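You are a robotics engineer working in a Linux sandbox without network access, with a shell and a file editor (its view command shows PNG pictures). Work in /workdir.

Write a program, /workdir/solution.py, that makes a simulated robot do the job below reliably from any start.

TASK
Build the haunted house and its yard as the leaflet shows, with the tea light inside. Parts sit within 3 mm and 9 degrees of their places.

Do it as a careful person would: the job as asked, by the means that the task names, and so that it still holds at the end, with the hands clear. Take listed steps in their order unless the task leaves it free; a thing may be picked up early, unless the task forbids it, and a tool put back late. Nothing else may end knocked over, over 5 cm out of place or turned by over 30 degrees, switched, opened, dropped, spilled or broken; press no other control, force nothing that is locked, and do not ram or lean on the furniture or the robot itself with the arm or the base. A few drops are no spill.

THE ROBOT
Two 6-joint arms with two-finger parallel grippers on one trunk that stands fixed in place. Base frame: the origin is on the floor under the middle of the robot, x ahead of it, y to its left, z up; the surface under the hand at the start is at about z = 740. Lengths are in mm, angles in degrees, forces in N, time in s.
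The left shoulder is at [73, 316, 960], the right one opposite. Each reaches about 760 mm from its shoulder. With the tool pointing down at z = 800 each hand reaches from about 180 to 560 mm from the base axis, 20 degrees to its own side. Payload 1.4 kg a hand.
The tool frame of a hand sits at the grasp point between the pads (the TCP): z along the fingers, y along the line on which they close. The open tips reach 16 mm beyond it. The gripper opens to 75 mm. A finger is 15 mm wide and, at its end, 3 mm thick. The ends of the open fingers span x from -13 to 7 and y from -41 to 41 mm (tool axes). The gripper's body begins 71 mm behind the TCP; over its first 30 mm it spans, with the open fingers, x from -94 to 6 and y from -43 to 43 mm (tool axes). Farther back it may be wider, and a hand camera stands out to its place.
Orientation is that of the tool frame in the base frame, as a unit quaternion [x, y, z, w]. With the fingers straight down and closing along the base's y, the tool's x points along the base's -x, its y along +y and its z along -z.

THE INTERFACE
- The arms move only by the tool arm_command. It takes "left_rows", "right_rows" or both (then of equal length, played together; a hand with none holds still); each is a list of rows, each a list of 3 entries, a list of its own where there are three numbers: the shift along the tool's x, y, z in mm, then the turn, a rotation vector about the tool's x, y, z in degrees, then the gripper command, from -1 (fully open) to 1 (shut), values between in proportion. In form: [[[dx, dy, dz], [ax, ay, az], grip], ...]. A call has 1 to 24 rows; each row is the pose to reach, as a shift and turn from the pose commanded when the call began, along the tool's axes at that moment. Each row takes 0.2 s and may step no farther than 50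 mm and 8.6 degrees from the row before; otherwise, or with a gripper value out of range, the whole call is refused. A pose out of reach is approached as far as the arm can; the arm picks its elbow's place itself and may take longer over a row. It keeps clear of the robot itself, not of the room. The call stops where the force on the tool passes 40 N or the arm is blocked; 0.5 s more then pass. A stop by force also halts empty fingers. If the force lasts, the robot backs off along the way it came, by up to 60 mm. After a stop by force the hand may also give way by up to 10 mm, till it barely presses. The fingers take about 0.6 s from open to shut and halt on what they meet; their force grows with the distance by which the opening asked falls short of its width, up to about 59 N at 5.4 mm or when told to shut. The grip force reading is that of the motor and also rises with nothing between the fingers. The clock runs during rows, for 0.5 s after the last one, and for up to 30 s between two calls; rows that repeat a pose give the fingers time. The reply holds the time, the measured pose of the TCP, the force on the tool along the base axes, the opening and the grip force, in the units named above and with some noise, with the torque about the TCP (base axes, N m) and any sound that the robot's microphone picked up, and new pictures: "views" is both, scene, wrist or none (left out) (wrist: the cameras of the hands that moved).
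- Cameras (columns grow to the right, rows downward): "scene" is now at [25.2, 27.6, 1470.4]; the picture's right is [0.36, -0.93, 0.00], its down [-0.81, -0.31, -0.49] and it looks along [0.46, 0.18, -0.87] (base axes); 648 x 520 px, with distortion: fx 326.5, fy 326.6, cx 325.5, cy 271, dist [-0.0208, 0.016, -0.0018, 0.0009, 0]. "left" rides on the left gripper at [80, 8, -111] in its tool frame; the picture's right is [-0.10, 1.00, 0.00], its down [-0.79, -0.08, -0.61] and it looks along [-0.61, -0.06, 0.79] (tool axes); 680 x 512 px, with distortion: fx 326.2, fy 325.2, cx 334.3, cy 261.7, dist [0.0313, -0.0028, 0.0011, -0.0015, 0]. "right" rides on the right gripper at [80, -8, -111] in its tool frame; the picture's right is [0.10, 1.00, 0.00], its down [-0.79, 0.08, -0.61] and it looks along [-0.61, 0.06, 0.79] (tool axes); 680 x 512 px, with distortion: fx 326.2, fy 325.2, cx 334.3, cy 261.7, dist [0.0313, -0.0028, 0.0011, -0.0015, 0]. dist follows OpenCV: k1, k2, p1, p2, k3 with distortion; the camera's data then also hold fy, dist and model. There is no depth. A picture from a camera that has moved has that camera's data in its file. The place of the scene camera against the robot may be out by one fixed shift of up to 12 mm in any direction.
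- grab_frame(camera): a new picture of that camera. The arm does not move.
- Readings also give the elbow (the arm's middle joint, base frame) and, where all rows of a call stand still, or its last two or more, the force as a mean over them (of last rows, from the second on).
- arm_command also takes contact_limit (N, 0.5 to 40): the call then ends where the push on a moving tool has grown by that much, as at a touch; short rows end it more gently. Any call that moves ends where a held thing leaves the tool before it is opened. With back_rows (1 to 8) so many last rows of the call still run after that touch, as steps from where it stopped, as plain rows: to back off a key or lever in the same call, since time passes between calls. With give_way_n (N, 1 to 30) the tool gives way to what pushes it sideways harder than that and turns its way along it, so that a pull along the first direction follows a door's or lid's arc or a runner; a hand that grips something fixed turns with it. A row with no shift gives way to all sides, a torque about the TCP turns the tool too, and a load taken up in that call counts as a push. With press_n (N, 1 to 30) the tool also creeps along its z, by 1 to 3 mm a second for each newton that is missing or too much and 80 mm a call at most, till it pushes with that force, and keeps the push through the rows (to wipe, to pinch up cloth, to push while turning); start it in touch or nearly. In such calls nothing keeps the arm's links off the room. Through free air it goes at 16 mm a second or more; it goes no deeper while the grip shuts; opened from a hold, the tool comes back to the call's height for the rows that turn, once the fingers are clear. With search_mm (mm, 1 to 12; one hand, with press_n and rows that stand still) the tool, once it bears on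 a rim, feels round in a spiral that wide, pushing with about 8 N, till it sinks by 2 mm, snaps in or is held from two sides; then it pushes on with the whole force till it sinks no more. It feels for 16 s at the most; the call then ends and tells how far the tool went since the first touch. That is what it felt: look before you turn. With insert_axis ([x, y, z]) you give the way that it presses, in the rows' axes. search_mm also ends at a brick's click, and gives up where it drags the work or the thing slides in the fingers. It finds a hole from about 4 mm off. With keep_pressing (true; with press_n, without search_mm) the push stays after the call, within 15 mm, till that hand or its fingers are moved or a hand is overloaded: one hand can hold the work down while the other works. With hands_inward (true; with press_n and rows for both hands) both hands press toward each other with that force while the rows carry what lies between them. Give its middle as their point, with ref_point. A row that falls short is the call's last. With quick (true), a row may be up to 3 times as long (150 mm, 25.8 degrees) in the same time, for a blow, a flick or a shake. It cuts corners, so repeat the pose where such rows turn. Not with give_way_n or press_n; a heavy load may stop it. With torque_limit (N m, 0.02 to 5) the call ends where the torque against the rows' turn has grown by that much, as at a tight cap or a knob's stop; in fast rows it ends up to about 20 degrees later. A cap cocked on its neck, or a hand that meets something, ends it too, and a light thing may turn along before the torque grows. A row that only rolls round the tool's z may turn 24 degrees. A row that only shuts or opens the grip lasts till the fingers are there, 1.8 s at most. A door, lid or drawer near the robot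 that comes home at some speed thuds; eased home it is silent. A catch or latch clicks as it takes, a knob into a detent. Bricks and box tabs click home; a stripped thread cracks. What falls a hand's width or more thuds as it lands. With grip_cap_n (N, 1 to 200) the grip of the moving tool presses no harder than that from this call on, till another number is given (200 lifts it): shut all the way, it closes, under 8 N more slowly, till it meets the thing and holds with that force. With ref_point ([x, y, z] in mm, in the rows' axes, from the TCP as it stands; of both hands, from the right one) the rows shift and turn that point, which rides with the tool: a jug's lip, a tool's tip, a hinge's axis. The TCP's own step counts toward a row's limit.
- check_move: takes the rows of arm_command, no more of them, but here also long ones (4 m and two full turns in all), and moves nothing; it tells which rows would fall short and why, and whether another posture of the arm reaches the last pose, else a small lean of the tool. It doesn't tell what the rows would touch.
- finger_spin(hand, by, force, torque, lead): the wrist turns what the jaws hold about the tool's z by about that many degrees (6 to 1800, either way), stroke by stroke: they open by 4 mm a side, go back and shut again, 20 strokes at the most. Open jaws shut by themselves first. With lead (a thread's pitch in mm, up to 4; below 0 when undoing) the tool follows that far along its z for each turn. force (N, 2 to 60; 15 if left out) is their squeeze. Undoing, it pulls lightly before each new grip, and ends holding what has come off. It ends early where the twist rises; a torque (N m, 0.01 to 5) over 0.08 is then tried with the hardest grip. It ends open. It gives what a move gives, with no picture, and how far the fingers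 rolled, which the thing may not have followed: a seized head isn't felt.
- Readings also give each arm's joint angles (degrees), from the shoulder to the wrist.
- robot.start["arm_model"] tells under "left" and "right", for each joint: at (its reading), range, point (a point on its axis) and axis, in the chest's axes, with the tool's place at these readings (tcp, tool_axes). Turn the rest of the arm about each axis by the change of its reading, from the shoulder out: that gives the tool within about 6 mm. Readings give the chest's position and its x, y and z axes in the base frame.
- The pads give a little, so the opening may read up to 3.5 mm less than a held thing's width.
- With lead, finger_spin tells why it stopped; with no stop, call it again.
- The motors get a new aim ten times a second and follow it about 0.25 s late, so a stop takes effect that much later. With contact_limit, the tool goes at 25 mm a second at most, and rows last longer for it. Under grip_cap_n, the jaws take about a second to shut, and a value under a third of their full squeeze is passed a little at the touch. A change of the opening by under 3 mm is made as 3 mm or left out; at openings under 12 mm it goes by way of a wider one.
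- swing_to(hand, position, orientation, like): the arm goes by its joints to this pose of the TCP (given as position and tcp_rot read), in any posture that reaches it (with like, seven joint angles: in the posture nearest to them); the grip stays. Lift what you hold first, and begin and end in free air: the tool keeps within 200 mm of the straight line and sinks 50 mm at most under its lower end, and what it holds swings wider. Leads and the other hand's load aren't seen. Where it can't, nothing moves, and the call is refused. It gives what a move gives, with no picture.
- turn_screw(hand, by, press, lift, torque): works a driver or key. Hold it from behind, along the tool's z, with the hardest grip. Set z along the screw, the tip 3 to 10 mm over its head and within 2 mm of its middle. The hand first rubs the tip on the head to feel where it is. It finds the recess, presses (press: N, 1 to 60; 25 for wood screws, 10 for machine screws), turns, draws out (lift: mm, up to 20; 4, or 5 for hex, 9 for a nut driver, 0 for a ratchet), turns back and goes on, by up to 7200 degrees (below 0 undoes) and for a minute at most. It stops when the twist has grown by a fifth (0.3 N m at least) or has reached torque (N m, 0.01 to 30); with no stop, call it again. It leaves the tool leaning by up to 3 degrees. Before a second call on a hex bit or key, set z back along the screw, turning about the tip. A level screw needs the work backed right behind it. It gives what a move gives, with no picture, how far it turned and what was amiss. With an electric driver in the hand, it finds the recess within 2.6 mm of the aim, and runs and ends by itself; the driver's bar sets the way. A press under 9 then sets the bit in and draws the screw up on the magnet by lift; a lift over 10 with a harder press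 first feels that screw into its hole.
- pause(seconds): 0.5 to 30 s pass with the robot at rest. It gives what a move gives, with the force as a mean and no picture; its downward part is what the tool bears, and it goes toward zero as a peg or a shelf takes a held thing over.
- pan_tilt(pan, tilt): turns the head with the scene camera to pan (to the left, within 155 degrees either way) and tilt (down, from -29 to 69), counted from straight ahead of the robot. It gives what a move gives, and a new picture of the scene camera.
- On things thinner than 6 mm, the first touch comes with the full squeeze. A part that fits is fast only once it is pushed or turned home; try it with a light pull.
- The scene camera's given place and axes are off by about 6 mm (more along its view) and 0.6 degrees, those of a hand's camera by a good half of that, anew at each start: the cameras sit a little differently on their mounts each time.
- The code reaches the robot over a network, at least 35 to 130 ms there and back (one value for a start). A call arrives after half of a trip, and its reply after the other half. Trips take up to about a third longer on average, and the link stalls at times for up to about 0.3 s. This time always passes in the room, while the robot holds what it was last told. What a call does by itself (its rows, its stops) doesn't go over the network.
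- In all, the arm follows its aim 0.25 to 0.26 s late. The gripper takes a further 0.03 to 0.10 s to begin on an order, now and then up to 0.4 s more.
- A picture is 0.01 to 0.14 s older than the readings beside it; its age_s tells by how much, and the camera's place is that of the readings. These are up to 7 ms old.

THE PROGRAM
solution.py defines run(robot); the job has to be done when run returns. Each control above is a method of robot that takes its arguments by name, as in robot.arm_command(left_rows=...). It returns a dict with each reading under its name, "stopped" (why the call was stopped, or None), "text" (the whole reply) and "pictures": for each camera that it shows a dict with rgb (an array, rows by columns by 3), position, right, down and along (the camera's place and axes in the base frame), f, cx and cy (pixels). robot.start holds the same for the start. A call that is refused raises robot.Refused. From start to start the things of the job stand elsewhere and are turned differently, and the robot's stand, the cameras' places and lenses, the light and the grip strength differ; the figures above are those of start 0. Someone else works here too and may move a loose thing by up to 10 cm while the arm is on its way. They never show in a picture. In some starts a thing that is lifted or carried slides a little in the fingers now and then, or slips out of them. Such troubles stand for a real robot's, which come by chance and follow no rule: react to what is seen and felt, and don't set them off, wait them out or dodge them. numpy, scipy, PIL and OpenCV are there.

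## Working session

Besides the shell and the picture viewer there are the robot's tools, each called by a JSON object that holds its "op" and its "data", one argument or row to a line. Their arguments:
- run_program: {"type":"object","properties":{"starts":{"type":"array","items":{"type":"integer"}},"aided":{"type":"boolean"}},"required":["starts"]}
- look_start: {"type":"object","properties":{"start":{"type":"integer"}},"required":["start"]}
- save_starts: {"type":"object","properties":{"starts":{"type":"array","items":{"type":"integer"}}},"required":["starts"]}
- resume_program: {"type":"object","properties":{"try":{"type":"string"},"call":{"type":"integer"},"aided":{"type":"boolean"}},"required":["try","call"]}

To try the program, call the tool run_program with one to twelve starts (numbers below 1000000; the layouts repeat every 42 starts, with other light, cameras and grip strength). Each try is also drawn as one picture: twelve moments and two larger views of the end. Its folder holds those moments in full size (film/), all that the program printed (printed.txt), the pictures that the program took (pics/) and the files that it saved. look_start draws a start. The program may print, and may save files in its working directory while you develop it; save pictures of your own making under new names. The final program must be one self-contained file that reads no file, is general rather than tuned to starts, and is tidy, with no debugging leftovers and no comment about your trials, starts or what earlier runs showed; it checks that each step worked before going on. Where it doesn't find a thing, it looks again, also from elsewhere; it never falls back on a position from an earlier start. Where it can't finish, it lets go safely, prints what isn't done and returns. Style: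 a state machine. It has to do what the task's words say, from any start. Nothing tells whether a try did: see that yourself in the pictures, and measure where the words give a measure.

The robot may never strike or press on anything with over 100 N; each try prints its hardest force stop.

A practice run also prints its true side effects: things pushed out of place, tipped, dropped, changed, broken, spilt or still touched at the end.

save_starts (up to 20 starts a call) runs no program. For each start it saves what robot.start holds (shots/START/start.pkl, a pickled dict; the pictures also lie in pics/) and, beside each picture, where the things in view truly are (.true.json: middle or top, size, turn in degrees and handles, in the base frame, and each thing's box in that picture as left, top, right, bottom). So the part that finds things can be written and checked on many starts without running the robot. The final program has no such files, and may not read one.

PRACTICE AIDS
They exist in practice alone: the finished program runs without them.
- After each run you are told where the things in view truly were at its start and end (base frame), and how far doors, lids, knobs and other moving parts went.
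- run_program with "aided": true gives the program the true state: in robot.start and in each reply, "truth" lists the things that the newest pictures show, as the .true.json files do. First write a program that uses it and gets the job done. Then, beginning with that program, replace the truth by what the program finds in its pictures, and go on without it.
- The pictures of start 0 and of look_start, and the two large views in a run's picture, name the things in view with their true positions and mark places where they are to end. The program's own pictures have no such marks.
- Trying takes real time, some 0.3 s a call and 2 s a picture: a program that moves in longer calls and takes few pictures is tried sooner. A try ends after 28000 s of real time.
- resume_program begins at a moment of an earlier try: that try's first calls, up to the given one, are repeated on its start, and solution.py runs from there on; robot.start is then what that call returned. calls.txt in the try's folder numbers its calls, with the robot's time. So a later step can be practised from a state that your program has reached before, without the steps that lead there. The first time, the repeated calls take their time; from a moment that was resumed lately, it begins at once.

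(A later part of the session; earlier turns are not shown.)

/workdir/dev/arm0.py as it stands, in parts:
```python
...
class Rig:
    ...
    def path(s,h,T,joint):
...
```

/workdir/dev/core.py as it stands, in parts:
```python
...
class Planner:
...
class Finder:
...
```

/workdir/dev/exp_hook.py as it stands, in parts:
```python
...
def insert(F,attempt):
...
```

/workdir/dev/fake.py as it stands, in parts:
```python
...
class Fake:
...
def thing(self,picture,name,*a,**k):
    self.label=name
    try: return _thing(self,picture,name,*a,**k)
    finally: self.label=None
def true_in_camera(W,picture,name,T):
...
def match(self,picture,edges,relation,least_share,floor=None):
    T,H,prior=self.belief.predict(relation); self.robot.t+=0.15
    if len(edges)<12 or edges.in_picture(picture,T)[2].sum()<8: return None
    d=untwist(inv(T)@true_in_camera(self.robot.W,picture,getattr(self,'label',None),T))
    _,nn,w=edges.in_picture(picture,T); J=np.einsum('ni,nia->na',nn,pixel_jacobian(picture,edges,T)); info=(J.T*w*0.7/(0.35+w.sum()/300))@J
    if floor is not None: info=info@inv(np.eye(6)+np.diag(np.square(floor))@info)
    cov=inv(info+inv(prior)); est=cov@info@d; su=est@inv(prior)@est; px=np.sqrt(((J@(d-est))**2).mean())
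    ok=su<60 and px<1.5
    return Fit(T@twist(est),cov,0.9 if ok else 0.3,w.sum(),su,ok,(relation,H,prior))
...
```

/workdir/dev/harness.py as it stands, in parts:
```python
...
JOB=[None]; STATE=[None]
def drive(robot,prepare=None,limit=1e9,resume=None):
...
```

{"op": "run_program", "data": {
  "starts": [0,4,6,12,13,15,17,34,35,39]
}}

```text
start 0: the program ran to its end; ended at 40 s after 20 calls; force stops 0; side effects: none; picture: runs/019_start0/film.png
truly, at the start (base frame, mm): yard base middle [504.0, 149.0, 746.0], turned -89.0 degrees; side wall middle [386.0, 512.0, 783.0], turned -90.0 degrees; side wall middle [385.0, 376.0, 783.0], turned -90.0 degrees; window gable middle [545.0, 375.0, 805.0], turned -90.0 degrees; door gable middle [546.0, 511.0, 805.0], turned -90.0 degrees; chimney ridge middle [321.0, 499.0, 775.0], turned -90.0 degrees; bat cutout middle [320.0, 364.0, 765.0], turned -90.0 degrees; forked tree middle [461.0, 503.0, 800.0], turned -90.0 degrees; tall tree middle [460.0, 383.0, 805.0], turned -90.0 degrees; gravestone cutout middle [465.0, -10.0, 768.0], turned -90.0 degrees; gravestone cutout middle [465.0, -145.0, 768.0], turned -90.0 degrees; ghost cutout middle [465.0, -80.0, 777.0], turned -90.0 degrees; yard pumpkin middle [465.0, -213.0, 770.0], turned -90.0 degrees; picket fence middle [535.0, -55.0, 767.0], turned -90.0 degrees; picket fence middle [535.0, -175.0, 767.0], turned -90.0 degrees; roof board middle [310.0, -12.0, 763.0], turned 175.0 degrees
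truly, at the end (base frame, mm): yard base middle [504.0, 149.0, 746.0], turned -89.0 degrees; side wall middle [386.0, 512.0, 783.0], turned -90.0 degrees; side wall middle [385.0, 376.0, 783.0], turned -90.0 degrees; window gable middle [545.0, 375.0, 805.0], turned -90.0 degrees; door gable middle [546.0, 511.0, 805.0], turned -90.0 degrees; chimney ridge middle [321.0, 499.0, 775.0], turned -90.0 degrees; bat cutout middle [320.0, 364.0, 765.0], turned -90.0 degrees; forked tree middle [461.0, 503.0, 800.0], turned -90.0 degrees; tall tree middle [460.0, 383.0, 805.0], turned -90.0 degrees; gravestone cutout middle [465.0, -10.0, 768.0], turned -90.0 degrees; gravestone cutout middle [465.0, -145.0, 768.0], turned -90.0 degrees; ghost cutout middle [465.0, -80.0, 777.0], turned -90.0 degrees; yard pumpkin middle [465.0, -213.0, 770.0], turned -90.0 degrees; picket fence middle [535.0, -55.0, 767.0], turned -90.0 degrees; picket fence middle [535.0, -175.0, 767.0], turned -90.0 degrees; roof board middle [310.0, -12.0, 763.0], turned 175.0 degrees
Traceback (most recent call last):
  File "/workdir/dev/harness.py", line 85, in drive
    if state in (State.PLAN,State.ARRANGE,State.CARRY,State.INSPECT): save((J,state,R.n),f'ck_{R.n:04d}.pkl')
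                                                                      ~~~~^^^^^^^^^^^^^^^^^^^^^^^^^^^^^^^^^^^
  File "/workdir/dev/harness.py", line 30, in save
    P(open(name,'wb')).dump(obj)
    ~~~~~~~~~~~~~~~~~~~~~~~^^^^^
AttributeError: Can't get local object 'run.<locals>.prepare.<locals>.<lambda>'

start 4: the program ran to its end; ended at 40 s after 20 calls; force stops 0; side effects: none; picture: runs/019_start4/film.png
truly, at the start (base frame, mm): yard base middle [425.0, 60.0, 746.0], turned -90.0 degrees; side wall middle [318.0, 399.0, 783.0], turned -88.0 degrees; side wall middle [322.0, 263.0, 783.0], turned -88.0 degrees; window gable middle [481.0, 268.0, 805.0], turned -88.0 degrees; door gable middle [478.0, 404.0, 805.0], turned -88.0 degrees; chimney ridge middle [253.0, 384.0, 775.0], turned -88.0 degrees; bat cutout middle [257.0, 249.0, 765.0], turned -88.0 degrees; forked tree middle [393.0, 393.0, 800.0], turned -88.0 degrees; tall tree middle [396.0, 273.0, 805.0], turned -88.0 degrees; gravestone cutout middle [395.0, -101.0, 768.0], turned -87.0 degrees; gravestone cutout middle [402.0, -236.0, 768.0], turned -87.0 degrees; ghost cutout middle [399.0, -171.0, 777.0], turned -87.0 degrees; yard pumpkin middle [406.0, -304.0, 770.0], turned -87.0 degrees; picket fence middle [467.0, -143.0, 767.0], turned -87.0 degrees; picket fence middle [474.0, -262.0, 767.0], turned -87.0 degrees; roof board middle [242.0, -114.0, 763.0], turned -56.0 degrees
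truly, at the end (base frame, mm): yard base middle [425.0, 60.0, 746.0], turned -90.0 degrees; side wall middle [318.0, 399.0, 783.0], turned -88.0 degrees; side wall middle [322.0, 263.0, 783.0], turned -88.0 degrees; window gable middle [481.0, 268.0, 805.0], turned -88.0 degrees; door gable middle [478.0, 404.0, 805.0], turned -88.0 degrees; chimney ridge middle [253.0, 384.0, 775.0], turned -88.0 degrees; bat cutout middle [257.0, 249.0, 765.0], turned -88.0 degrees; forked tree middle [393.0, 393.0, 800.0], turned -88.0 degrees; tall tree middle [396.0, 273.0, 805.0], turned -88.0 degrees; gravestone cutout middle [395.0, -101.0, 768.0], turned -87.0 degrees; gravestone cutout middle [402.0, -236.0, 768.0], turned -87.0 degrees; ghost cutout middle [399.0, -171.0, 777.0], turned -87.0 degrees; yard pumpkin middle [406.0, -304.0, 770.0], turned -87.0 degrees; picket fence middle [467.0, -143.0, 767.0], turned -87.0 degrees; picket fence middle [474.0, -262.0, 767.0], turned -87.0 degrees; roof board middle [242.0, -114.0, 763.0], turned -56.0 degrees
Traceback (most recent call last):
  File "/workdir/dev/harness.py", line 85, in drive
    if state in (State.PLAN,State.ARRANGE,State.CARRY,State.INSPECT): save((J,state,R.n),f'ck_{R.n:04d}.pkl')
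                                                                      ~~~~^^^^^^^^^^^^^^^^^^^^^^^^^^^^^^^^^^^
  File "/workdir/dev/harness.py", line 30, in save
    P(open(name,'wb')).dump(obj)
    ~~~~~~~~~~~~~~~~~~~~~~~^^^^^
AttributeError: Can't get local object 'run.<locals>.prepare.<locals>.<lambda>'

start 6: the program ran to its end; ended at 39 s after 20 calls; force stops 0; side effects: none; picture: runs/019_start6/film.png
truly, at the start (base frame, mm): yard base middle [425.0, 60.0, 746.0], turned -90.0 degrees; side wall middle [319.0, 404.0, 783.0], turned -86.0 degrees; side wall middle [329.0, 269.0, 783.0], turned -86.0 degrees; window gable middle [488.0, 280.0, 805.0], turned -86.0 degrees; door gable middle [478.0, 416.0, 805.0], turned -86.0 degrees; chimney ridge middle [255.0, 386.0, 775.0], turned -86.0 degrees; bat cutout middle [265.0, 252.0, 765.0], turned -86.0 degrees; forked tree middle [394.0, 402.0, 800.0], turned -86.0 degrees; tall tree middle [403.0, 282.0, 805.0], turned -86.0 degrees; gravestone cutout middle [415.0, -110.0, 768.0], turned -90.0 degrees; gravestone cutout middle [415.0, -245.0, 768.0], turned -90.0 degrees; ghost cutout middle [415.0, -180.0, 777.0], turned -90.0 degrees; yard pumpkin middle [415.0, -313.0, 770.0], turned -90.0 degrees; picket fence middle [485.0, -155.0, 767.0], turned -90.0 degrees; picket fence middle [485.0, -275.0, 767.0], turned -90.0 degrees; roof board middle [353.0, -87.0, 763.0], turned -169.0 degrees
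truly, at the end (base frame, mm): yard base middle [425.0, 60.0, 746.0], turned -90.0 degrees; side wall middle [319.0, 404.0, 783.0], turned -86.0 degrees; side wall middle [329.0, 269.0, 783.0], turned -86.0 degrees; window gable middle [488.0, 280.0, 805.0], turned -86.0 degrees; door gable middle [478.0, 416.0, 805.0], turned -86.0 degrees; chimney ridge middle [255.0, 386.0, 775.0], turned -86.0 degrees; bat cutout middle [265.0, 252.0, 765.0], turned -86.0 degrees; forked tree middle [394.0, 402.0, 800.0], turned -86.0 degrees; tall tree middle [403.0, 282.0, 805.0], turned -86.0 degrees; gravestone cutout middle [415.0, -110.0, 768.0], turned -90.0 degrees; ghost cutout middle [415.0, -180.0, 777.0], turned -90.0 degrees; picket fence middle [485.0, -155.0, 767.0], turned -90.0 degrees; picket fence middle [485.0, -275.0, 767.0], turned -90.0 degrees; roof board middle [353.0, -87.0, 763.0], turned -169.0 degrees; wall rack middle [379.0, 341.0, 746.0], turned -86.0 degrees; figure rack middle [385.0, -215.0, 746.0], turned -90.0 degrees
Traceback (most recent call last):
  File "/workdir/dev/harness.py", line 85, in drive
    if state in (State.PLAN,State.ARRANGE,State.CARRY,State.INSPECT): save((J,state,R.n),f'ck_{R.n:04d}.pkl')
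                                                                      ~~~~^^^^^^^^^^^^^^^^^^^^^^^^^^^^^^^^^^^
  File "/workdir/dev/harness.py", line 30, in save
    P(open(name,'wb')).dump(obj)
    ~~~~~~~~~~~~~~~~~~~~~~~^^^^^
AttributeError: Can't get local object 'run.<locals>.prepare.<locals>.<lambda>'

start 12: the program ran to its end; ended at 37 s after 20 calls; force stops 0; side effects: none; picture: runs/019_start12/film.png
truly, at the start (base frame, mm): yard base middle [392.0, 64.0, 746.0], turned -95.0 degrees; side wall middle [380.0, 403.0, 783.0], turned -90.0 degrees; side wall middle [380.0, 267.0, 783.0], turned -90.0 degrees; window gable middle [540.0, 267.0, 805.0], turned -90.0 degrees; door gable middle [540.0, 403.0, 805.0], turned -90.0 degrees; chimney ridge middle [315.0, 389.0, 775.0], turned -90.0 degrees; bat cutout middle [315.0, 255.0, 765.0], turned -90.0 degrees; forked tree middle [455.0, 395.0, 800.0], turned -90.0 degrees; tall tree middle [455.0, 275.0, 805.0], turned -90.0 degrees; gravestone cutout middle [465.0, -110.0, 768.0], turned -90.0 degrees; gravestone cutout middle [465.0, -245.0, 768.0], turned -90.0 degrees; ghost cutout middle [465.0, -180.0, 777.0], turned -90.0 degrees; yard pumpkin middle [465.0, -313.0, 770.0], turned -90.0 degrees; picket fence middle [535.0, -155.0, 767.0], turned -90.0 degrees; picket fence middle [535.0, -275.0, 767.0], turned -90.0 degrees; roof board middle [311.0, -90.0, 763.0], turned -41.0 degrees
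truly, at the end (base frame, mm): yard base middle [392.0, 64.0, 746.0], turned -95.0 degrees; side wall middle [380.0, 403.0, 783.0], turned -90.0 degrees; side wall middle [380.0, 267.0, 783.0], turned -90.0 degrees; window gable middle [540.0, 267.0, 805.0], turned -90.0 degrees; door gable middle [540.0, 403.0, 805.0], turned -90.0 degrees; chimney ridge middle [315.0, 389.0, 775.0], turned -90.0 degrees; bat cutout middle [315.0, 255.0, 765.0], turned -90.0 degrees; forked tree middle [455.0, 395.0, 800.0], turned -90.0 degrees; tall tree middle [455.0, 275.0, 805.0], turned -90.0 degrees; gravestone cutout middle [465.0, -110.0, 768.0], turned -90.0 degrees; gravestone cutout middle [465.0, -245.0, 768.0], turned -90.0 degrees; ghost cutout middle [465.0, -180.0, 777.0], turned -90.0 degrees; yard pumpkin middle [465.0, -313.0, 770.0], turned -90.0 degrees; picket fence middle [535.0, -155.0, 767.0], turned -90.0 degrees; picket fence middle [535.0, -275.0, 767.0], turned -90.0 degrees; roof board middle [311.0, -90.0, 763.0], turned -41.0 degrees
Traceback (most recent call last):
  File "/workdir/dev/harness.py", line 85, in drive
    if state in (State.PLAN,State.ARRANGE,State.CARRY,State.INSPECT): save((J,state,R.n),f'ck_{R.n:04d}.pkl')
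                                                                      ~~~~^^^^^^^^^^^^^^^^^^^^^^^^^^^^^^^^^^^
  File "/workdir/dev/harness.py", line 30, in save
    P(open(name,'wb')).dump(obj)
    ~~~~~~~~~~~~~~~~~~~~~~~^^^^^
AttributeError: Can't get local object 'run.<locals>.prepare.<locals>.<lambda>'

start 13: the program ran to its end; ended at 44 s after 20 calls; force stops 0; side effects: none; picture: runs/019_start13/film.png
truly, at the start (base frame, mm): yard base middle [383.0, 63.0, 746.0], turned -87.0 degrees; side wall middle [314.0, 413.0, 783.0], turned -93.0 degrees; side wall middle [308.0, 278.0, 783.0], turned -93.0 degrees; window gable middle [468.0, 270.0, 805.0], turned -93.0 degrees; door gable middle [474.0, 406.0, 805.0], turned -93.0 degrees; chimney ridge middle [249.0, 403.0, 775.0], turned -93.0 degrees; bat cutout middle [242.0, 269.0, 765.0], turned -93.0 degrees; forked tree middle [389.0, 402.0, 800.0], turned -93.0 degrees; tall tree middle [383.0, 282.0, 805.0], turned -93.0 degrees; gravestone cutout middle [408.0, -109.0, 768.0], turned -91.0 degrees; gravestone cutout middle [405.0, -244.0, 768.0], turned -91.0 degrees; ghost cutout middle [406.0, -179.0, 777.0], turned -91.0 degrees; yard pumpkin middle [403.0, -312.0, 770.0], turned -91.0 degrees; picket fence middle [477.0, -156.0, 767.0], turned -91.0 degrees; picket fence middle [474.0, -276.0, 767.0], turned -91.0 degrees; roof board middle [307.0, -137.0, 763.0], turned -91.0 degrees
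truly, at the end (base frame, mm): yard base middle [383.0, 63.0, 746.0], turned -87.0 degrees; side wall middle [314.0, 413.0, 783.0], turned -93.0 degrees; side wall middle [308.0, 278.0, 783.0], turned -93.0 degrees; window gable middle [468.0, 270.0, 805.0], turned -93.0 degrees; door gable middle [474.0, 406.0, 805.0], turned -93.0 degrees; chimney ridge middle [249.0, 403.0, 775.0], turned -93.0 degrees; bat cutout middle [242.0, 269.0, 765.0], turned -93.0 degrees; forked tree middle [389.0, 402.0, 800.0], turned -93.0 degrees; tall tree middle [383.0, 282.0, 805.0], turned -93.0 degrees; gravestone cutout middle [405.0, -244.0, 768.0], turned -91.0 degrees; yard pumpkin middle [403.0, -312.0, 770.0], turned -91.0 degrees; picket fence middle [477.0, -156.0, 767.0], turned -91.0 degrees; picket fence middle [474.0, -276.0, 767.0], turned -91.0 degrees; roof board middle [307.0, -137.0, 763.0], turned -91.0 degrees; roof board middle [305.0, -229.0, 763.0], turned -91.0 degrees; battery tea light middle [303.0, -312.0, 771.0], turned 89.0 degrees
Traceback (most recent call last):
  File "/workdir/dev/harness.py", line 85, in drive
    if state in (State.PLAN,State.ARRANGE,State.CARRY,State.INSPECT): save((J,state,R.n),f'ck_{R.n:04d}.pkl')
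                                                                      ~~~~^^^^^^^^^^^^^^^^^^^^^^^^^^^^^^^^^^^
  File "/workdir/dev/harness.py", line 30, in save
    P(open(name,'wb')).dump(obj)
    ~~~~~~~~~~~~~~~~~~~~~~~^^^^^
AttributeError: Can't get local object 'run.<locals>.prepare.<locals>.<lambda>'

start 15: the program ran to its end; ended at 40 s after 20 calls; force stops 0; side effects: none; picture: runs/019_start15/film.png
truly, at the start (base frame, mm): yard base middle [389.0, 52.0, 746.0], turned -88.0 degrees; side wall middle [382.0, 417.0, 783.0], turned -93.0 degrees; side wall middle [375.0, 282.0, 783.0], turned -93.0 degrees; window gable middle [535.0, 274.0, 805.0], turned -93.0 degrees; door gable middle [542.0, 409.0, 805.0], turned -93.0 degrees; chimney ridge middle [316.0, 407.0, 775.0], turned -93.0 degrees; bat cutout middle [309.0, 273.0, 765.0], turned -93.0 degrees; forked tree middle [456.0, 406.0, 800.0], turned -93.0 degrees; tall tree middle [450.0, 286.0, 805.0], turned -93.0 degrees; gravestone cutout middle [463.0, -115.0, 768.0], turned -90.0 degrees; gravestone cutout middle [463.0, -250.0, 768.0], turned -90.0 degrees; ghost cutout middle [463.0, -185.0, 777.0], turned -90.0 degrees; yard pumpkin middle [463.0, -318.0, 770.0], turned -90.0 degrees; picket fence middle [533.0, -160.0, 767.0], turned -90.0 degrees; picket fence middle [533.0, -280.0, 767.0], turned -90.0 degrees; roof board middle [377.0, -90.0, 763.0], turned -165.0 degrees
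truly, at the end (base frame, mm): yard base middle [389.0, 52.0, 746.0], turned -88.0 degrees; side wall middle [382.0, 417.0, 783.0], turned -93.0 degrees; side wall middle [375.0, 282.0, 783.0], turned -93.0 degrees; window gable middle [535.0, 274.0, 805.0], turned -93.0 degrees; door gable middle [542.0, 409.0, 805.0], turned -93.0 degrees; chimney ridge middle [316.0, 407.0, 775.0], turned -93.0 degrees; bat cutout middle [309.0, 273.0, 765.0], turned -93.0 degrees; forked tree middle [456.0, 406.0, 800.0], turned -93.0 degrees; tall tree middle [450.0, 286.0, 805.0], turned -93.0 degrees; gravestone cutout middle [463.0, -115.0, 768.0], turned -90.0 degrees; gravestone cutout middle [463.0, -250.0, 768.0], turned -90.0 degrees; ghost cutout middle [463.0, -185.0, 777.0], turned -90.0 degrees; picket fence middle [533.0, -160.0, 767.0], turned -90.0 degrees; picket fence middle [533.0, -280.0, 767.0], turned -90.0 degrees; roof board middle [377.0, -90.0, 763.0], turned -165.0 degrees; roof board middle [363.0, -238.0, 763.0], turned -90.0 degrees
Traceback (most recent call last):
  File "/workdir/dev/harness.py", line 85, in drive
    if state in (State.PLAN,State.ARRANGE,State.CARRY,State.INSPECT): save((J,state,R.n),f'ck_{R.n:04d}.pkl')
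                                                                      ~~~~^^^^^^^^^^^^^^^^^^^^^^^^^^^^^^^^^^^
  File "/workdir/dev/harness.py", line 30, in save
    P(open(name,'wb')).dump(obj)
    ~~~~~~~~~~~~~~~~~~~~~~~^^^^^
AttributeError: Can't get local object 'run.<locals>.prepare.<locals>.<lambda>'

start 17: the program ran to its end; ended at 41 s after 20 calls; force stops 0; side effects: none; picture: runs/019_start17/film.png
truly, at the start (base frame, mm): yard base middle [447.0, 68.0, 746.0], turned -87.0 degrees; side wall middle [313.0, 413.0, 783.0], turned -91.0 degrees; side wall middle [311.0, 277.0, 783.0], turned -91.0 degrees; window gable middle [471.0, 275.0, 805.0], turned -91.0 degrees; door gable middle [473.0, 411.0, 805.0], turned -91.0 degrees; chimney ridge middle [248.0, 401.0, 775.0], turned -91.0 degrees; bat cutout middle [246.0, 266.0, 765.0], turned -91.0 degrees; forked tree middle [388.0, 404.0, 800.0], turned -91.0 degrees; tall tree middle [386.0, 284.0, 805.0], turned -91.0 degrees; gravestone cutout middle [398.0, -105.0, 768.0], turned -89.0 degrees; gravestone cutout middle [400.0, -240.0, 768.0], turned -89.0 degrees; ghost cutout middle [399.0, -175.0, 777.0], turned -89.0 degrees; yard pumpkin middle [401.0, -308.0, 770.0], turned -89.0 degrees; picket fence middle [468.0, -149.0, 767.0], turned -89.0 degrees; picket fence middle [471.0, -269.0, 767.0], turned -89.0 degrees; roof board middle [298.0, -137.0, 763.0], turned -89.0 degrees
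truly, at the end (base frame, mm): yard base middle [447.0, 68.0, 746.0], turned -87.0 degrees; side wall middle [313.0, 413.0, 783.0], turned -91.0 degrees; side wall middle [311.0, 277.0, 783.0], turned -91.0 degrees; window gable middle [471.0, 275.0, 805.0], turned -91.0 degrees; door gable middle [473.0, 411.0, 805.0], turned -91.0 degrees; chimney ridge middle [248.0, 401.0, 775.0], turned -91.0 degrees; bat cutout middle [246.0, 266.0, 765.0], turned -91.0 degrees; forked tree middle [388.0, 404.0, 800.0], turned -91.0 degrees; tall tree middle [386.0, 284.0, 805.0], turned -91.0 degrees; gravestone cutout middle [398.0, -105.0, 768.0], turned -89.0 degrees; gravestone cutout middle [400.0, -240.0, 768.0], turned -89.0 degrees; ghost cutout middle [399.0, -175.0, 777.0], turned -89.0 degrees; yard pumpkin middle [401.0, -308.0, 770.0], turned -89.0 degrees; picket fence middle [468.0, -149.0, 767.0], turned -89.0 degrees; picket fence middle [471.0, -269.0, 767.0], turned -89.0 degrees; roof board middle [298.0, -137.0, 763.0], turned -89.0 degrees
Traceback (most recent call last):
  File "/workdir/dev/harness.py", line 85, in drive
    if state in (State.PLAN,State.ARRANGE,State.CARRY,State.INSPECT): save((J,state,R.n),f'ck_{R.n:04d}.pkl')
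                                                                      ~~~~^^^^^^^^^^^^^^^^^^^^^^^^^^^^^^^^^^^
  File "/workdir/dev/harness.py", line 30, in save
    P(open(name,'wb')).dump(obj)
    ~~~~~~~~~~~~~~~~~~~~~~~^^^^^
AttributeError: Can't get local object 'run.<locals>.prepare.<locals>.<lambda>'

start 34: the program ran to its end; ended at 43 s after 20 calls; force stops 0; side effects: none; picture: runs/019_start34/film.png
truly, at the start (base frame, mm): yard base middle [471.0, 51.0, 746.0], turned -92.0 degrees; side wall middle [382.0, 400.0, 783.0], turned -86.0 degrees; side wall middle [391.0, 264.0, 783.0], turned -86.0 degrees; window gable middle [551.0, 275.0, 805.0], turned -86.0 degrees; door gable middle [542.0, 411.0, 805.0], turned -86.0 degrees; chimney ridge middle [318.0, 382.0, 775.0], turned -86.0 degrees; bat cutout middle [327.0, 248.0, 765.0], turned -86.0 degrees; forked tree middle [457.0, 397.0, 800.0], turned -86.0 degrees; tall tree middle [466.0, 277.0, 805.0], turned -86.0 degrees; gravestone cutout middle [442.0, -108.0, 768.0], turned -90.0 degrees; gravestone cutout middle [442.0, -243.0, 768.0], turned -90.0 degrees; ghost cutout middle [442.0, -178.0, 777.0], turned -90.0 degrees; yard pumpkin middle [442.0, -311.0, 770.0], turned -90.0 degrees; picket fence middle [512.0, -153.0, 767.0], turned -90.0 degrees; picket fence middle [512.0, -273.0, 767.0], turned -90.0 degrees; roof board middle [342.0, -138.0, 763.0], turned -90.0 degrees
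truly, at the end (base frame, mm): yard base middle [471.0, 51.0, 746.0], turned -92.0 degrees; side wall middle [382.0, 400.0, 783.0], turned -86.0 degrees; side wall middle [391.0, 264.0, 783.0], turned -86.0 degrees; window gable middle [551.0, 275.0, 805.0], turned -86.0 degrees; door gable middle [542.0, 411.0, 805.0], turned -86.0 degrees; chimney ridge middle [318.0, 382.0, 775.0], turned -86.0 degrees; bat cutout middle [327.0, 248.0, 765.0], turned -86.0 degrees; forked tree middle [457.0, 397.0, 800.0], turned -86.0 degrees; tall tree middle [466.0, 277.0, 805.0], turned -86.0 degrees; gravestone cutout middle [442.0, -108.0, 768.0], turned -90.0 degrees; ghost cutout middle [442.0, -178.0, 777.0], turned -90.0 degrees; picket fence middle [512.0, -153.0, 767.0], turned -90.0 degrees; picket fence middle [512.0, -273.0, 767.0], turned -90.0 degrees; roof board middle [342.0, -138.0, 763.0], turned -90.0 degrees; roof board middle [342.0, -230.0, 763.0], turned -90.0 degrees; battery tea light middle [342.0, -313.0, 771.0], turned 90.0 degrees
Traceback (most recent call last):
  File "/workdir/dev/harness.py", line 85, in drive
    if state in (State.PLAN,State.ARRANGE,State.CARRY,State.INSPECT): save((J,state,R.n),f'ck_{R.n:04d}.pkl')
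                                                                      ~~~~^^^^^^^^^^^^^^^^^^^^^^^^^^^^^^^^^^^
  File "/workdir/dev/harness.py", line 30, in save
    P(open(name,'wb')).dump(obj)
    ~~~~~~~~~~~~~~~~~~~~~~~^^^^^
AttributeError: Can't get local object 'run.<locals>.prepare.<locals>.<lambda>'

start 35: the program ran to its end; ended at 42 s after 20 calls; force stops 0; side effects: none; picture: runs/019_start35/film.png
truly, at the start (base frame, mm): yard base middle [410.0, 11.0, 746.0], turned -81.0 degrees; side wall middle [314.0, 365.0, 783.0], turned -90.0 degrees; side wall middle [314.0, 229.0, 783.0], turned -90.0 degrees; window gable middle [474.0, 229.0, 805.0], turned -90.0 degrees; door gable middle [474.0, 365.0, 805.0], turned -90.0 degrees; chimney ridge middle [249.0, 352.0, 775.0], turned -90.0 degrees; bat cutout middle [249.0, 217.0, 765.0], turned -90.0 degrees; forked tree middle [389.0, 357.0, 800.0], turned -90.0 degrees; tall tree middle [389.0, 237.0, 805.0], turned -90.0 degrees; gravestone cutout middle [427.0, -174.0, 768.0], turned -91.0 degrees; gravestone cutout middle [425.0, -309.0, 768.0], turned -91.0 degrees; ghost cutout middle [426.0, -244.0, 777.0], turned -91.0 degrees; yard pumpkin middle [424.0, -377.0, 770.0], turned -91.0 degrees; picket fence middle [496.0, -220.0, 767.0], turned -91.0 degrees; picket fence middle [495.0, -340.0, 767.0], turned -91.0 degrees; roof board middle [326.0, -203.0, 763.0], turned -91.0 degrees
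truly, at the end (base frame, mm): yard base middle [410.0, 11.0, 746.0], turned -81.0 degrees; side wall middle [314.0, 365.0, 783.0], turned -90.0 degrees; side wall middle [314.0, 229.0, 783.0], turned -90.0 degrees; window gable middle [474.0, 229.0, 805.0], turned -90.0 degrees; door gable middle [474.0, 365.0, 805.0], turned -90.0 degrees; chimney ridge middle [249.0, 352.0, 775.0], turned -90.0 degrees; bat cutout middle [249.0, 217.0, 765.0], turned -90.0 degrees; forked tree middle [389.0, 357.0, 800.0], turned -90.0 degrees; tall tree middle [389.0, 237.0, 805.0], turned -90.0 degrees; gravestone cutout middle [427.0, -174.0, 768.0], turned -91.0 degrees; gravestone cutout middle [425.0, -309.0, 768.0], turned -91.0 degrees; ghost cutout middle [426.0, -244.0, 777.0], turned -91.0 degrees; yard pumpkin middle [424.0, -377.0, 770.0], turned -91.0 degrees; picket fence middle [496.0, -220.0, 767.0], turned -91.0 degrees; picket fence middle [495.0, -340.0, 767.0], turned -91.0 degrees; roof board middle [326.0, -203.0, 763.0], turned -91.0 degrees
Traceback (most recent call last):
  File "/workdir/dev/harness.py", line 85, in drive
    if state in (State.PLAN,State.ARRANGE,State.CARRY,State.INSPECT): save((J,state,R.n),f'ck_{R.n:04d}.pkl')
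                                                                      ~~~~^^^^^^^^^^^^^^^^^^^^^^^^^^^^^^^^^^^
  File "/workdir/dev/harness.py", line 30, in save
    P(open(name,'wb')).dump(obj)
    ~~~~~~~~~~~~~~~~~~~~~~~^^^^^
AttributeError: Can't get local object 'run.<locals>.prepare.<locals>.<lambda>'

start 39: the program ran to its end; ended at 41 s after 20 calls; force stops 0; side effects: none; picture: runs/019_start39/film.png
truly, at the start (base frame, mm): yard base middle [458.0, 12.0, 746.0], turned -89.0 degrees; side wall middle [363.0, 344.0, 783.0], turned -91.0 degrees; side wall middle [362.0, 208.0, 783.0], turned -91.0 degrees; window gable middle [522.0, 207.0, 805.0], turned -91.0 degrees; door gable middle [523.0, 343.0, 805.0], turned -91.0 degrees; chimney ridge middle [298.0, 332.0, 775.0], turned -91.0 degrees; bat cutout middle [297.0, 197.0, 765.0], turned -91.0 degrees; forked tree middle [438.0, 336.0, 800.0], turned -91.0 degrees; tall tree middle [437.0, 216.0, 805.0], turned -91.0 degrees; gravestone cutout middle [471.0, -160.0, 768.0], turned -96.0 degrees; gravestone cutout middle [457.0, -294.0, 768.0], turned -96.0 degrees; ghost cutout middle [464.0, -230.0, 777.0], turned -96.0 degrees; yard pumpkin middle [450.0, -362.0, 770.0], turned -96.0 degrees; picket fence middle [536.0, -212.0, 767.0], turned -96.0 degrees; picket fence middle [524.0, -331.0, 767.0], turned -96.0 degrees; roof board middle [314.0, -151.0, 763.0], turned -138.0 degrees
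truly, at the end (base frame, mm): yard base middle [458.0, 12.0, 746.0], turned -89.0 degrees; side wall middle [363.0, 344.0, 783.0], turned -91.0 degrees; side wall middle [362.0, 208.0, 783.0], turned -91.0 degrees; window gable middle [522.0, 207.0, 805.0], turned -91.0 degrees; door gable middle [523.0, 343.0, 805.0], turned -91.0 degrees; chimney ridge middle [298.0, 332.0, 775.0], turned -91.0 degrees; bat cutout middle [297.0, 197.0, 765.0], turned -91.0 degrees; forked tree middle [438.0, 336.0, 800.0], turned -91.0 degrees; tall tree middle [437.0, 216.0, 805.0], turned -91.0 degrees; gravestone cutout middle [471.0, -160.0, 768.0], turned -96.0 degrees; gravestone cutout middle [457.0, -294.0, 768.0], turned -96.0 degrees; yard pumpkin middle [450.0, -362.0, 770.0], turned -96.0 degrees; picket fence middle [536.0, -212.0, 767.0], turned -96.0 degrees; picket fence middle [524.0, -331.0, 767.0], turned -96.0 degrees; roof board middle [314.0, -151.0, 763.0], turned -138.0 degrees; roof board middle [359.0, -271.0, 763.0], turned -96.0 degrees
Traceback (most recent call last):
  File "/workdir/dev/harness.py", line 85, in drive
    if state in (State.PLAN,State.ARRANGE,State.CARRY,State.INSPECT): save((J,state,R.n),f'ck_{R.n:04d}.pkl')
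                                                                      ~~~~^^^^^^^^^^^^^^^^^^^^^^^^^^^^^^^^^^^
  File "/workdir/dev/harness.py", line 30, in save
    P(open(name,'wb')).dump(obj)
    ~~~~~~~~~~~~~~~~~~~~~~~^^^^^
AttributeError: Can't get local object 'run.<locals>.prepare.<locals>.<lambda>'
```

```bash
cd /workdir/dev; cat > smoke.py <<'EOF'
"""smoke.py K : runs /workdir/solution.py on the offline stand-in"""
import sys,os,shutil
k=int(sys.argv[1]); d=f'/tmp/smoke/start{k}'; shutil.rmtree(d,ignore_errors=True); os.makedirs(d)
sys.path[:0]=['/workdir/dev','/workdir']
import fake
os.chdir(d)
import solution, harness
R=fake.Fake(k)
class Proxy:
    def __getattr__(s,a): return harness.STATE[0] if a=='state' else getattr(harness.JOB[0],a)
R.job=Proxy()
solution.run(R)
print('t',round(R.t),'calls',R.calls,R.hits,R.events[:5])
EOF
cat > ../solution.py <<'EOF'
import sys; sys.path.insert(0,'/workdir/dev')
from exp_hook import *
Finder.examine=lambda s,n:None
Planner.in_the_way=lambda s,n:None
def run(robot):
    k=int(os.getcwd().split('start')[-1])
    def prepare(J):
        J.todo=[{0:'right wall',6:'right wall',34:'left wall',39:'right wall',15:'left wall',17:'right wall',4:'left wall',12:'left fence',13:'right gravestone',35:'ghost'}[k]]
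    core.MOST_FITTINGS=11; core.MOST_TROUBLES=1
    drive(robot, prepare, 330)
EOF
timeout 300 python3 smoke.py 6; grep EXP /tmp/smoke/start6/log.txt | head -7; timeout 200 python3 smoke.py 12
```

```text
~~~~~^^^^^^^^^^^^^^
  File "/workdir/dev/core.py", line 1801, in survey
    names = [name for name in names if not self.search(picture, name, attempt > 0)]
                                           ~~~~~~~~~~~^^^^^^^^^^^^^^^^^^^^^^^^^^^^
  File "/workdir/dev/core.py", line 1778, in search
    poses = self.eyes.likely_poses(picture, name, area, TOP - 4 * (name == "tea light"), yaws, search.candidates, 40)
  File "/workdir/dev/fake.py", line 100, in likely
    W=self.robot.W; self.robot.t+=1
                    ^^^^^^^^^^^^^^^
TypeError: unsupported operand type(s) for +=: 'function' and 'int'

t 6 calls 3 {} []
~~~~~^^^^^^^^^^^^^^
  File "/workdir/dev/core.py", line 1801, in survey
    names = [name for name in names if not self.search(picture, name, attempt > 0)]
                                           ~~~~~~~~~~~^^^^^^^^^^^^^^^^^^^^^^^^^^^^
  File "/workdir/dev/core.py", line 1778, in search
    poses = self.eyes.likely_poses(picture, name, area, TOP - 4 * (name == "tea light"), yaws, search.candidates, 40)
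  File "/workdir/dev/fake.py", line 100, in likely
    W=self.robot.W; self.robot.t+=1
                    ^^^^^^^^^^^^^^^
TypeError: unsupported operand type(s) for +=: 'function' and 'int'

t 5 calls 3 {} []
```

```bash
cd /workdir/dev; sed -i "s/W=self.robot.W; self.robot.t+=1/R=getattr(self.robot,'_r',self.robot); W=R.W; R.t+=1/; s/T,H,prior=self.belief.predict(relation); self.robot.t+=0.15/T,H,prior=self.belief.predict(relation); R=getattr(self.robot,'_r',self.robot); R.t+=0.15/; s/true_in_camera(self.robot.W,picture,getattr(self,'label',None),T)/true_in_camera(R.W,picture,getattr(self,'flabel',None),T)/; s/    self.label=name/    self.flabel=name/; s/finally: self.label=None/finally: self.flabel=None/" fake.py; timeout 300 python3 smoke.py 6 2>&1 | tail -5; grep EXP /tmp/smoke/start6/log.txt | head -7; timeout 200 python3 smoke.py 12 2>&1 | tail -5
```

```text
230 fit: the right wall does not go in
241 Not done: right wall
t 241 calls 224 {} ['let go right wall']
  62.7 #31 EXP trial right wall left lean=16 land=-1.5 pull=1.2 press=2.0
  65.4 #35 EXP hover read [-0.3 -1.9 3.0 -16.0 0.0 -0.1] seen [0.8 -0.3 3.0 -15.9 -0.0 0.1] wob [-1.8 0.1 -0.4 0.3 1.3 0.9] lagq [-0.9 0.1 -0.1 -0.3 -0.0 0.2] piece [-0.0 -0.1 -0.0 0.0 0.0 -0.1] board [0.1 -0.1 0.0]
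  67.9 #38 EXP press read [-0.1 0.2 -2.1 -14.6 1.5 0.7] seen [-0.0 -0.0 -2.0 -14.5 1.5 0.6] wob [0.1 0.1 -0.3 0.1 0.1 0.4] lagq [-4.0 -12.6 40.9 -31.4 -0.5 -6.0] piece [-0.0 -0.1 -0.0 0.0 -0.0 -0.1] board [-0.0 -0.1 0.0]
  70.4 #41 EXP pull  read [-0.1 0.2 -2.0 -12.9 1.6 0.8] seen [-0.1 -0.0 -2.0 -12.9 1.6 0.7] wob [0.1 0.1 -0.3 0.1 -0.0 0.4] lagq [-14.2 -20.5 64.7 -45.9 -4.0 -16.0] piece [-0.0 -0.1 -0.0 0.0 -0.0 -0.1] board [-0.0 -0.0 0.0]
  73.1 #44 EXP right read [0.1 0.3 -7.8 -1.2 1.6 0.5] seen [-0.0 0.0 -7.8 -1.2 1.6 0.4] wob [0.2 0.0 -0.2 0.4 -0.1 0.6] lagq [-5.5 -27.9 61.8 -37.9 0.1 -9.3] piece [-0.0 -0.1 -0.0 0.0 -0.0 -0.1] board [-0.0 -0.0 0.0]
  73.1 #44 EXP result OK
  78.2 #49 EXP trial right wall left lean=22 land=-1.5 pull=1.2 press=2.0
228 fit: the left fence does not go in
239 Not done: left fence
t 239 calls 219 {} ['let go left fence']
```

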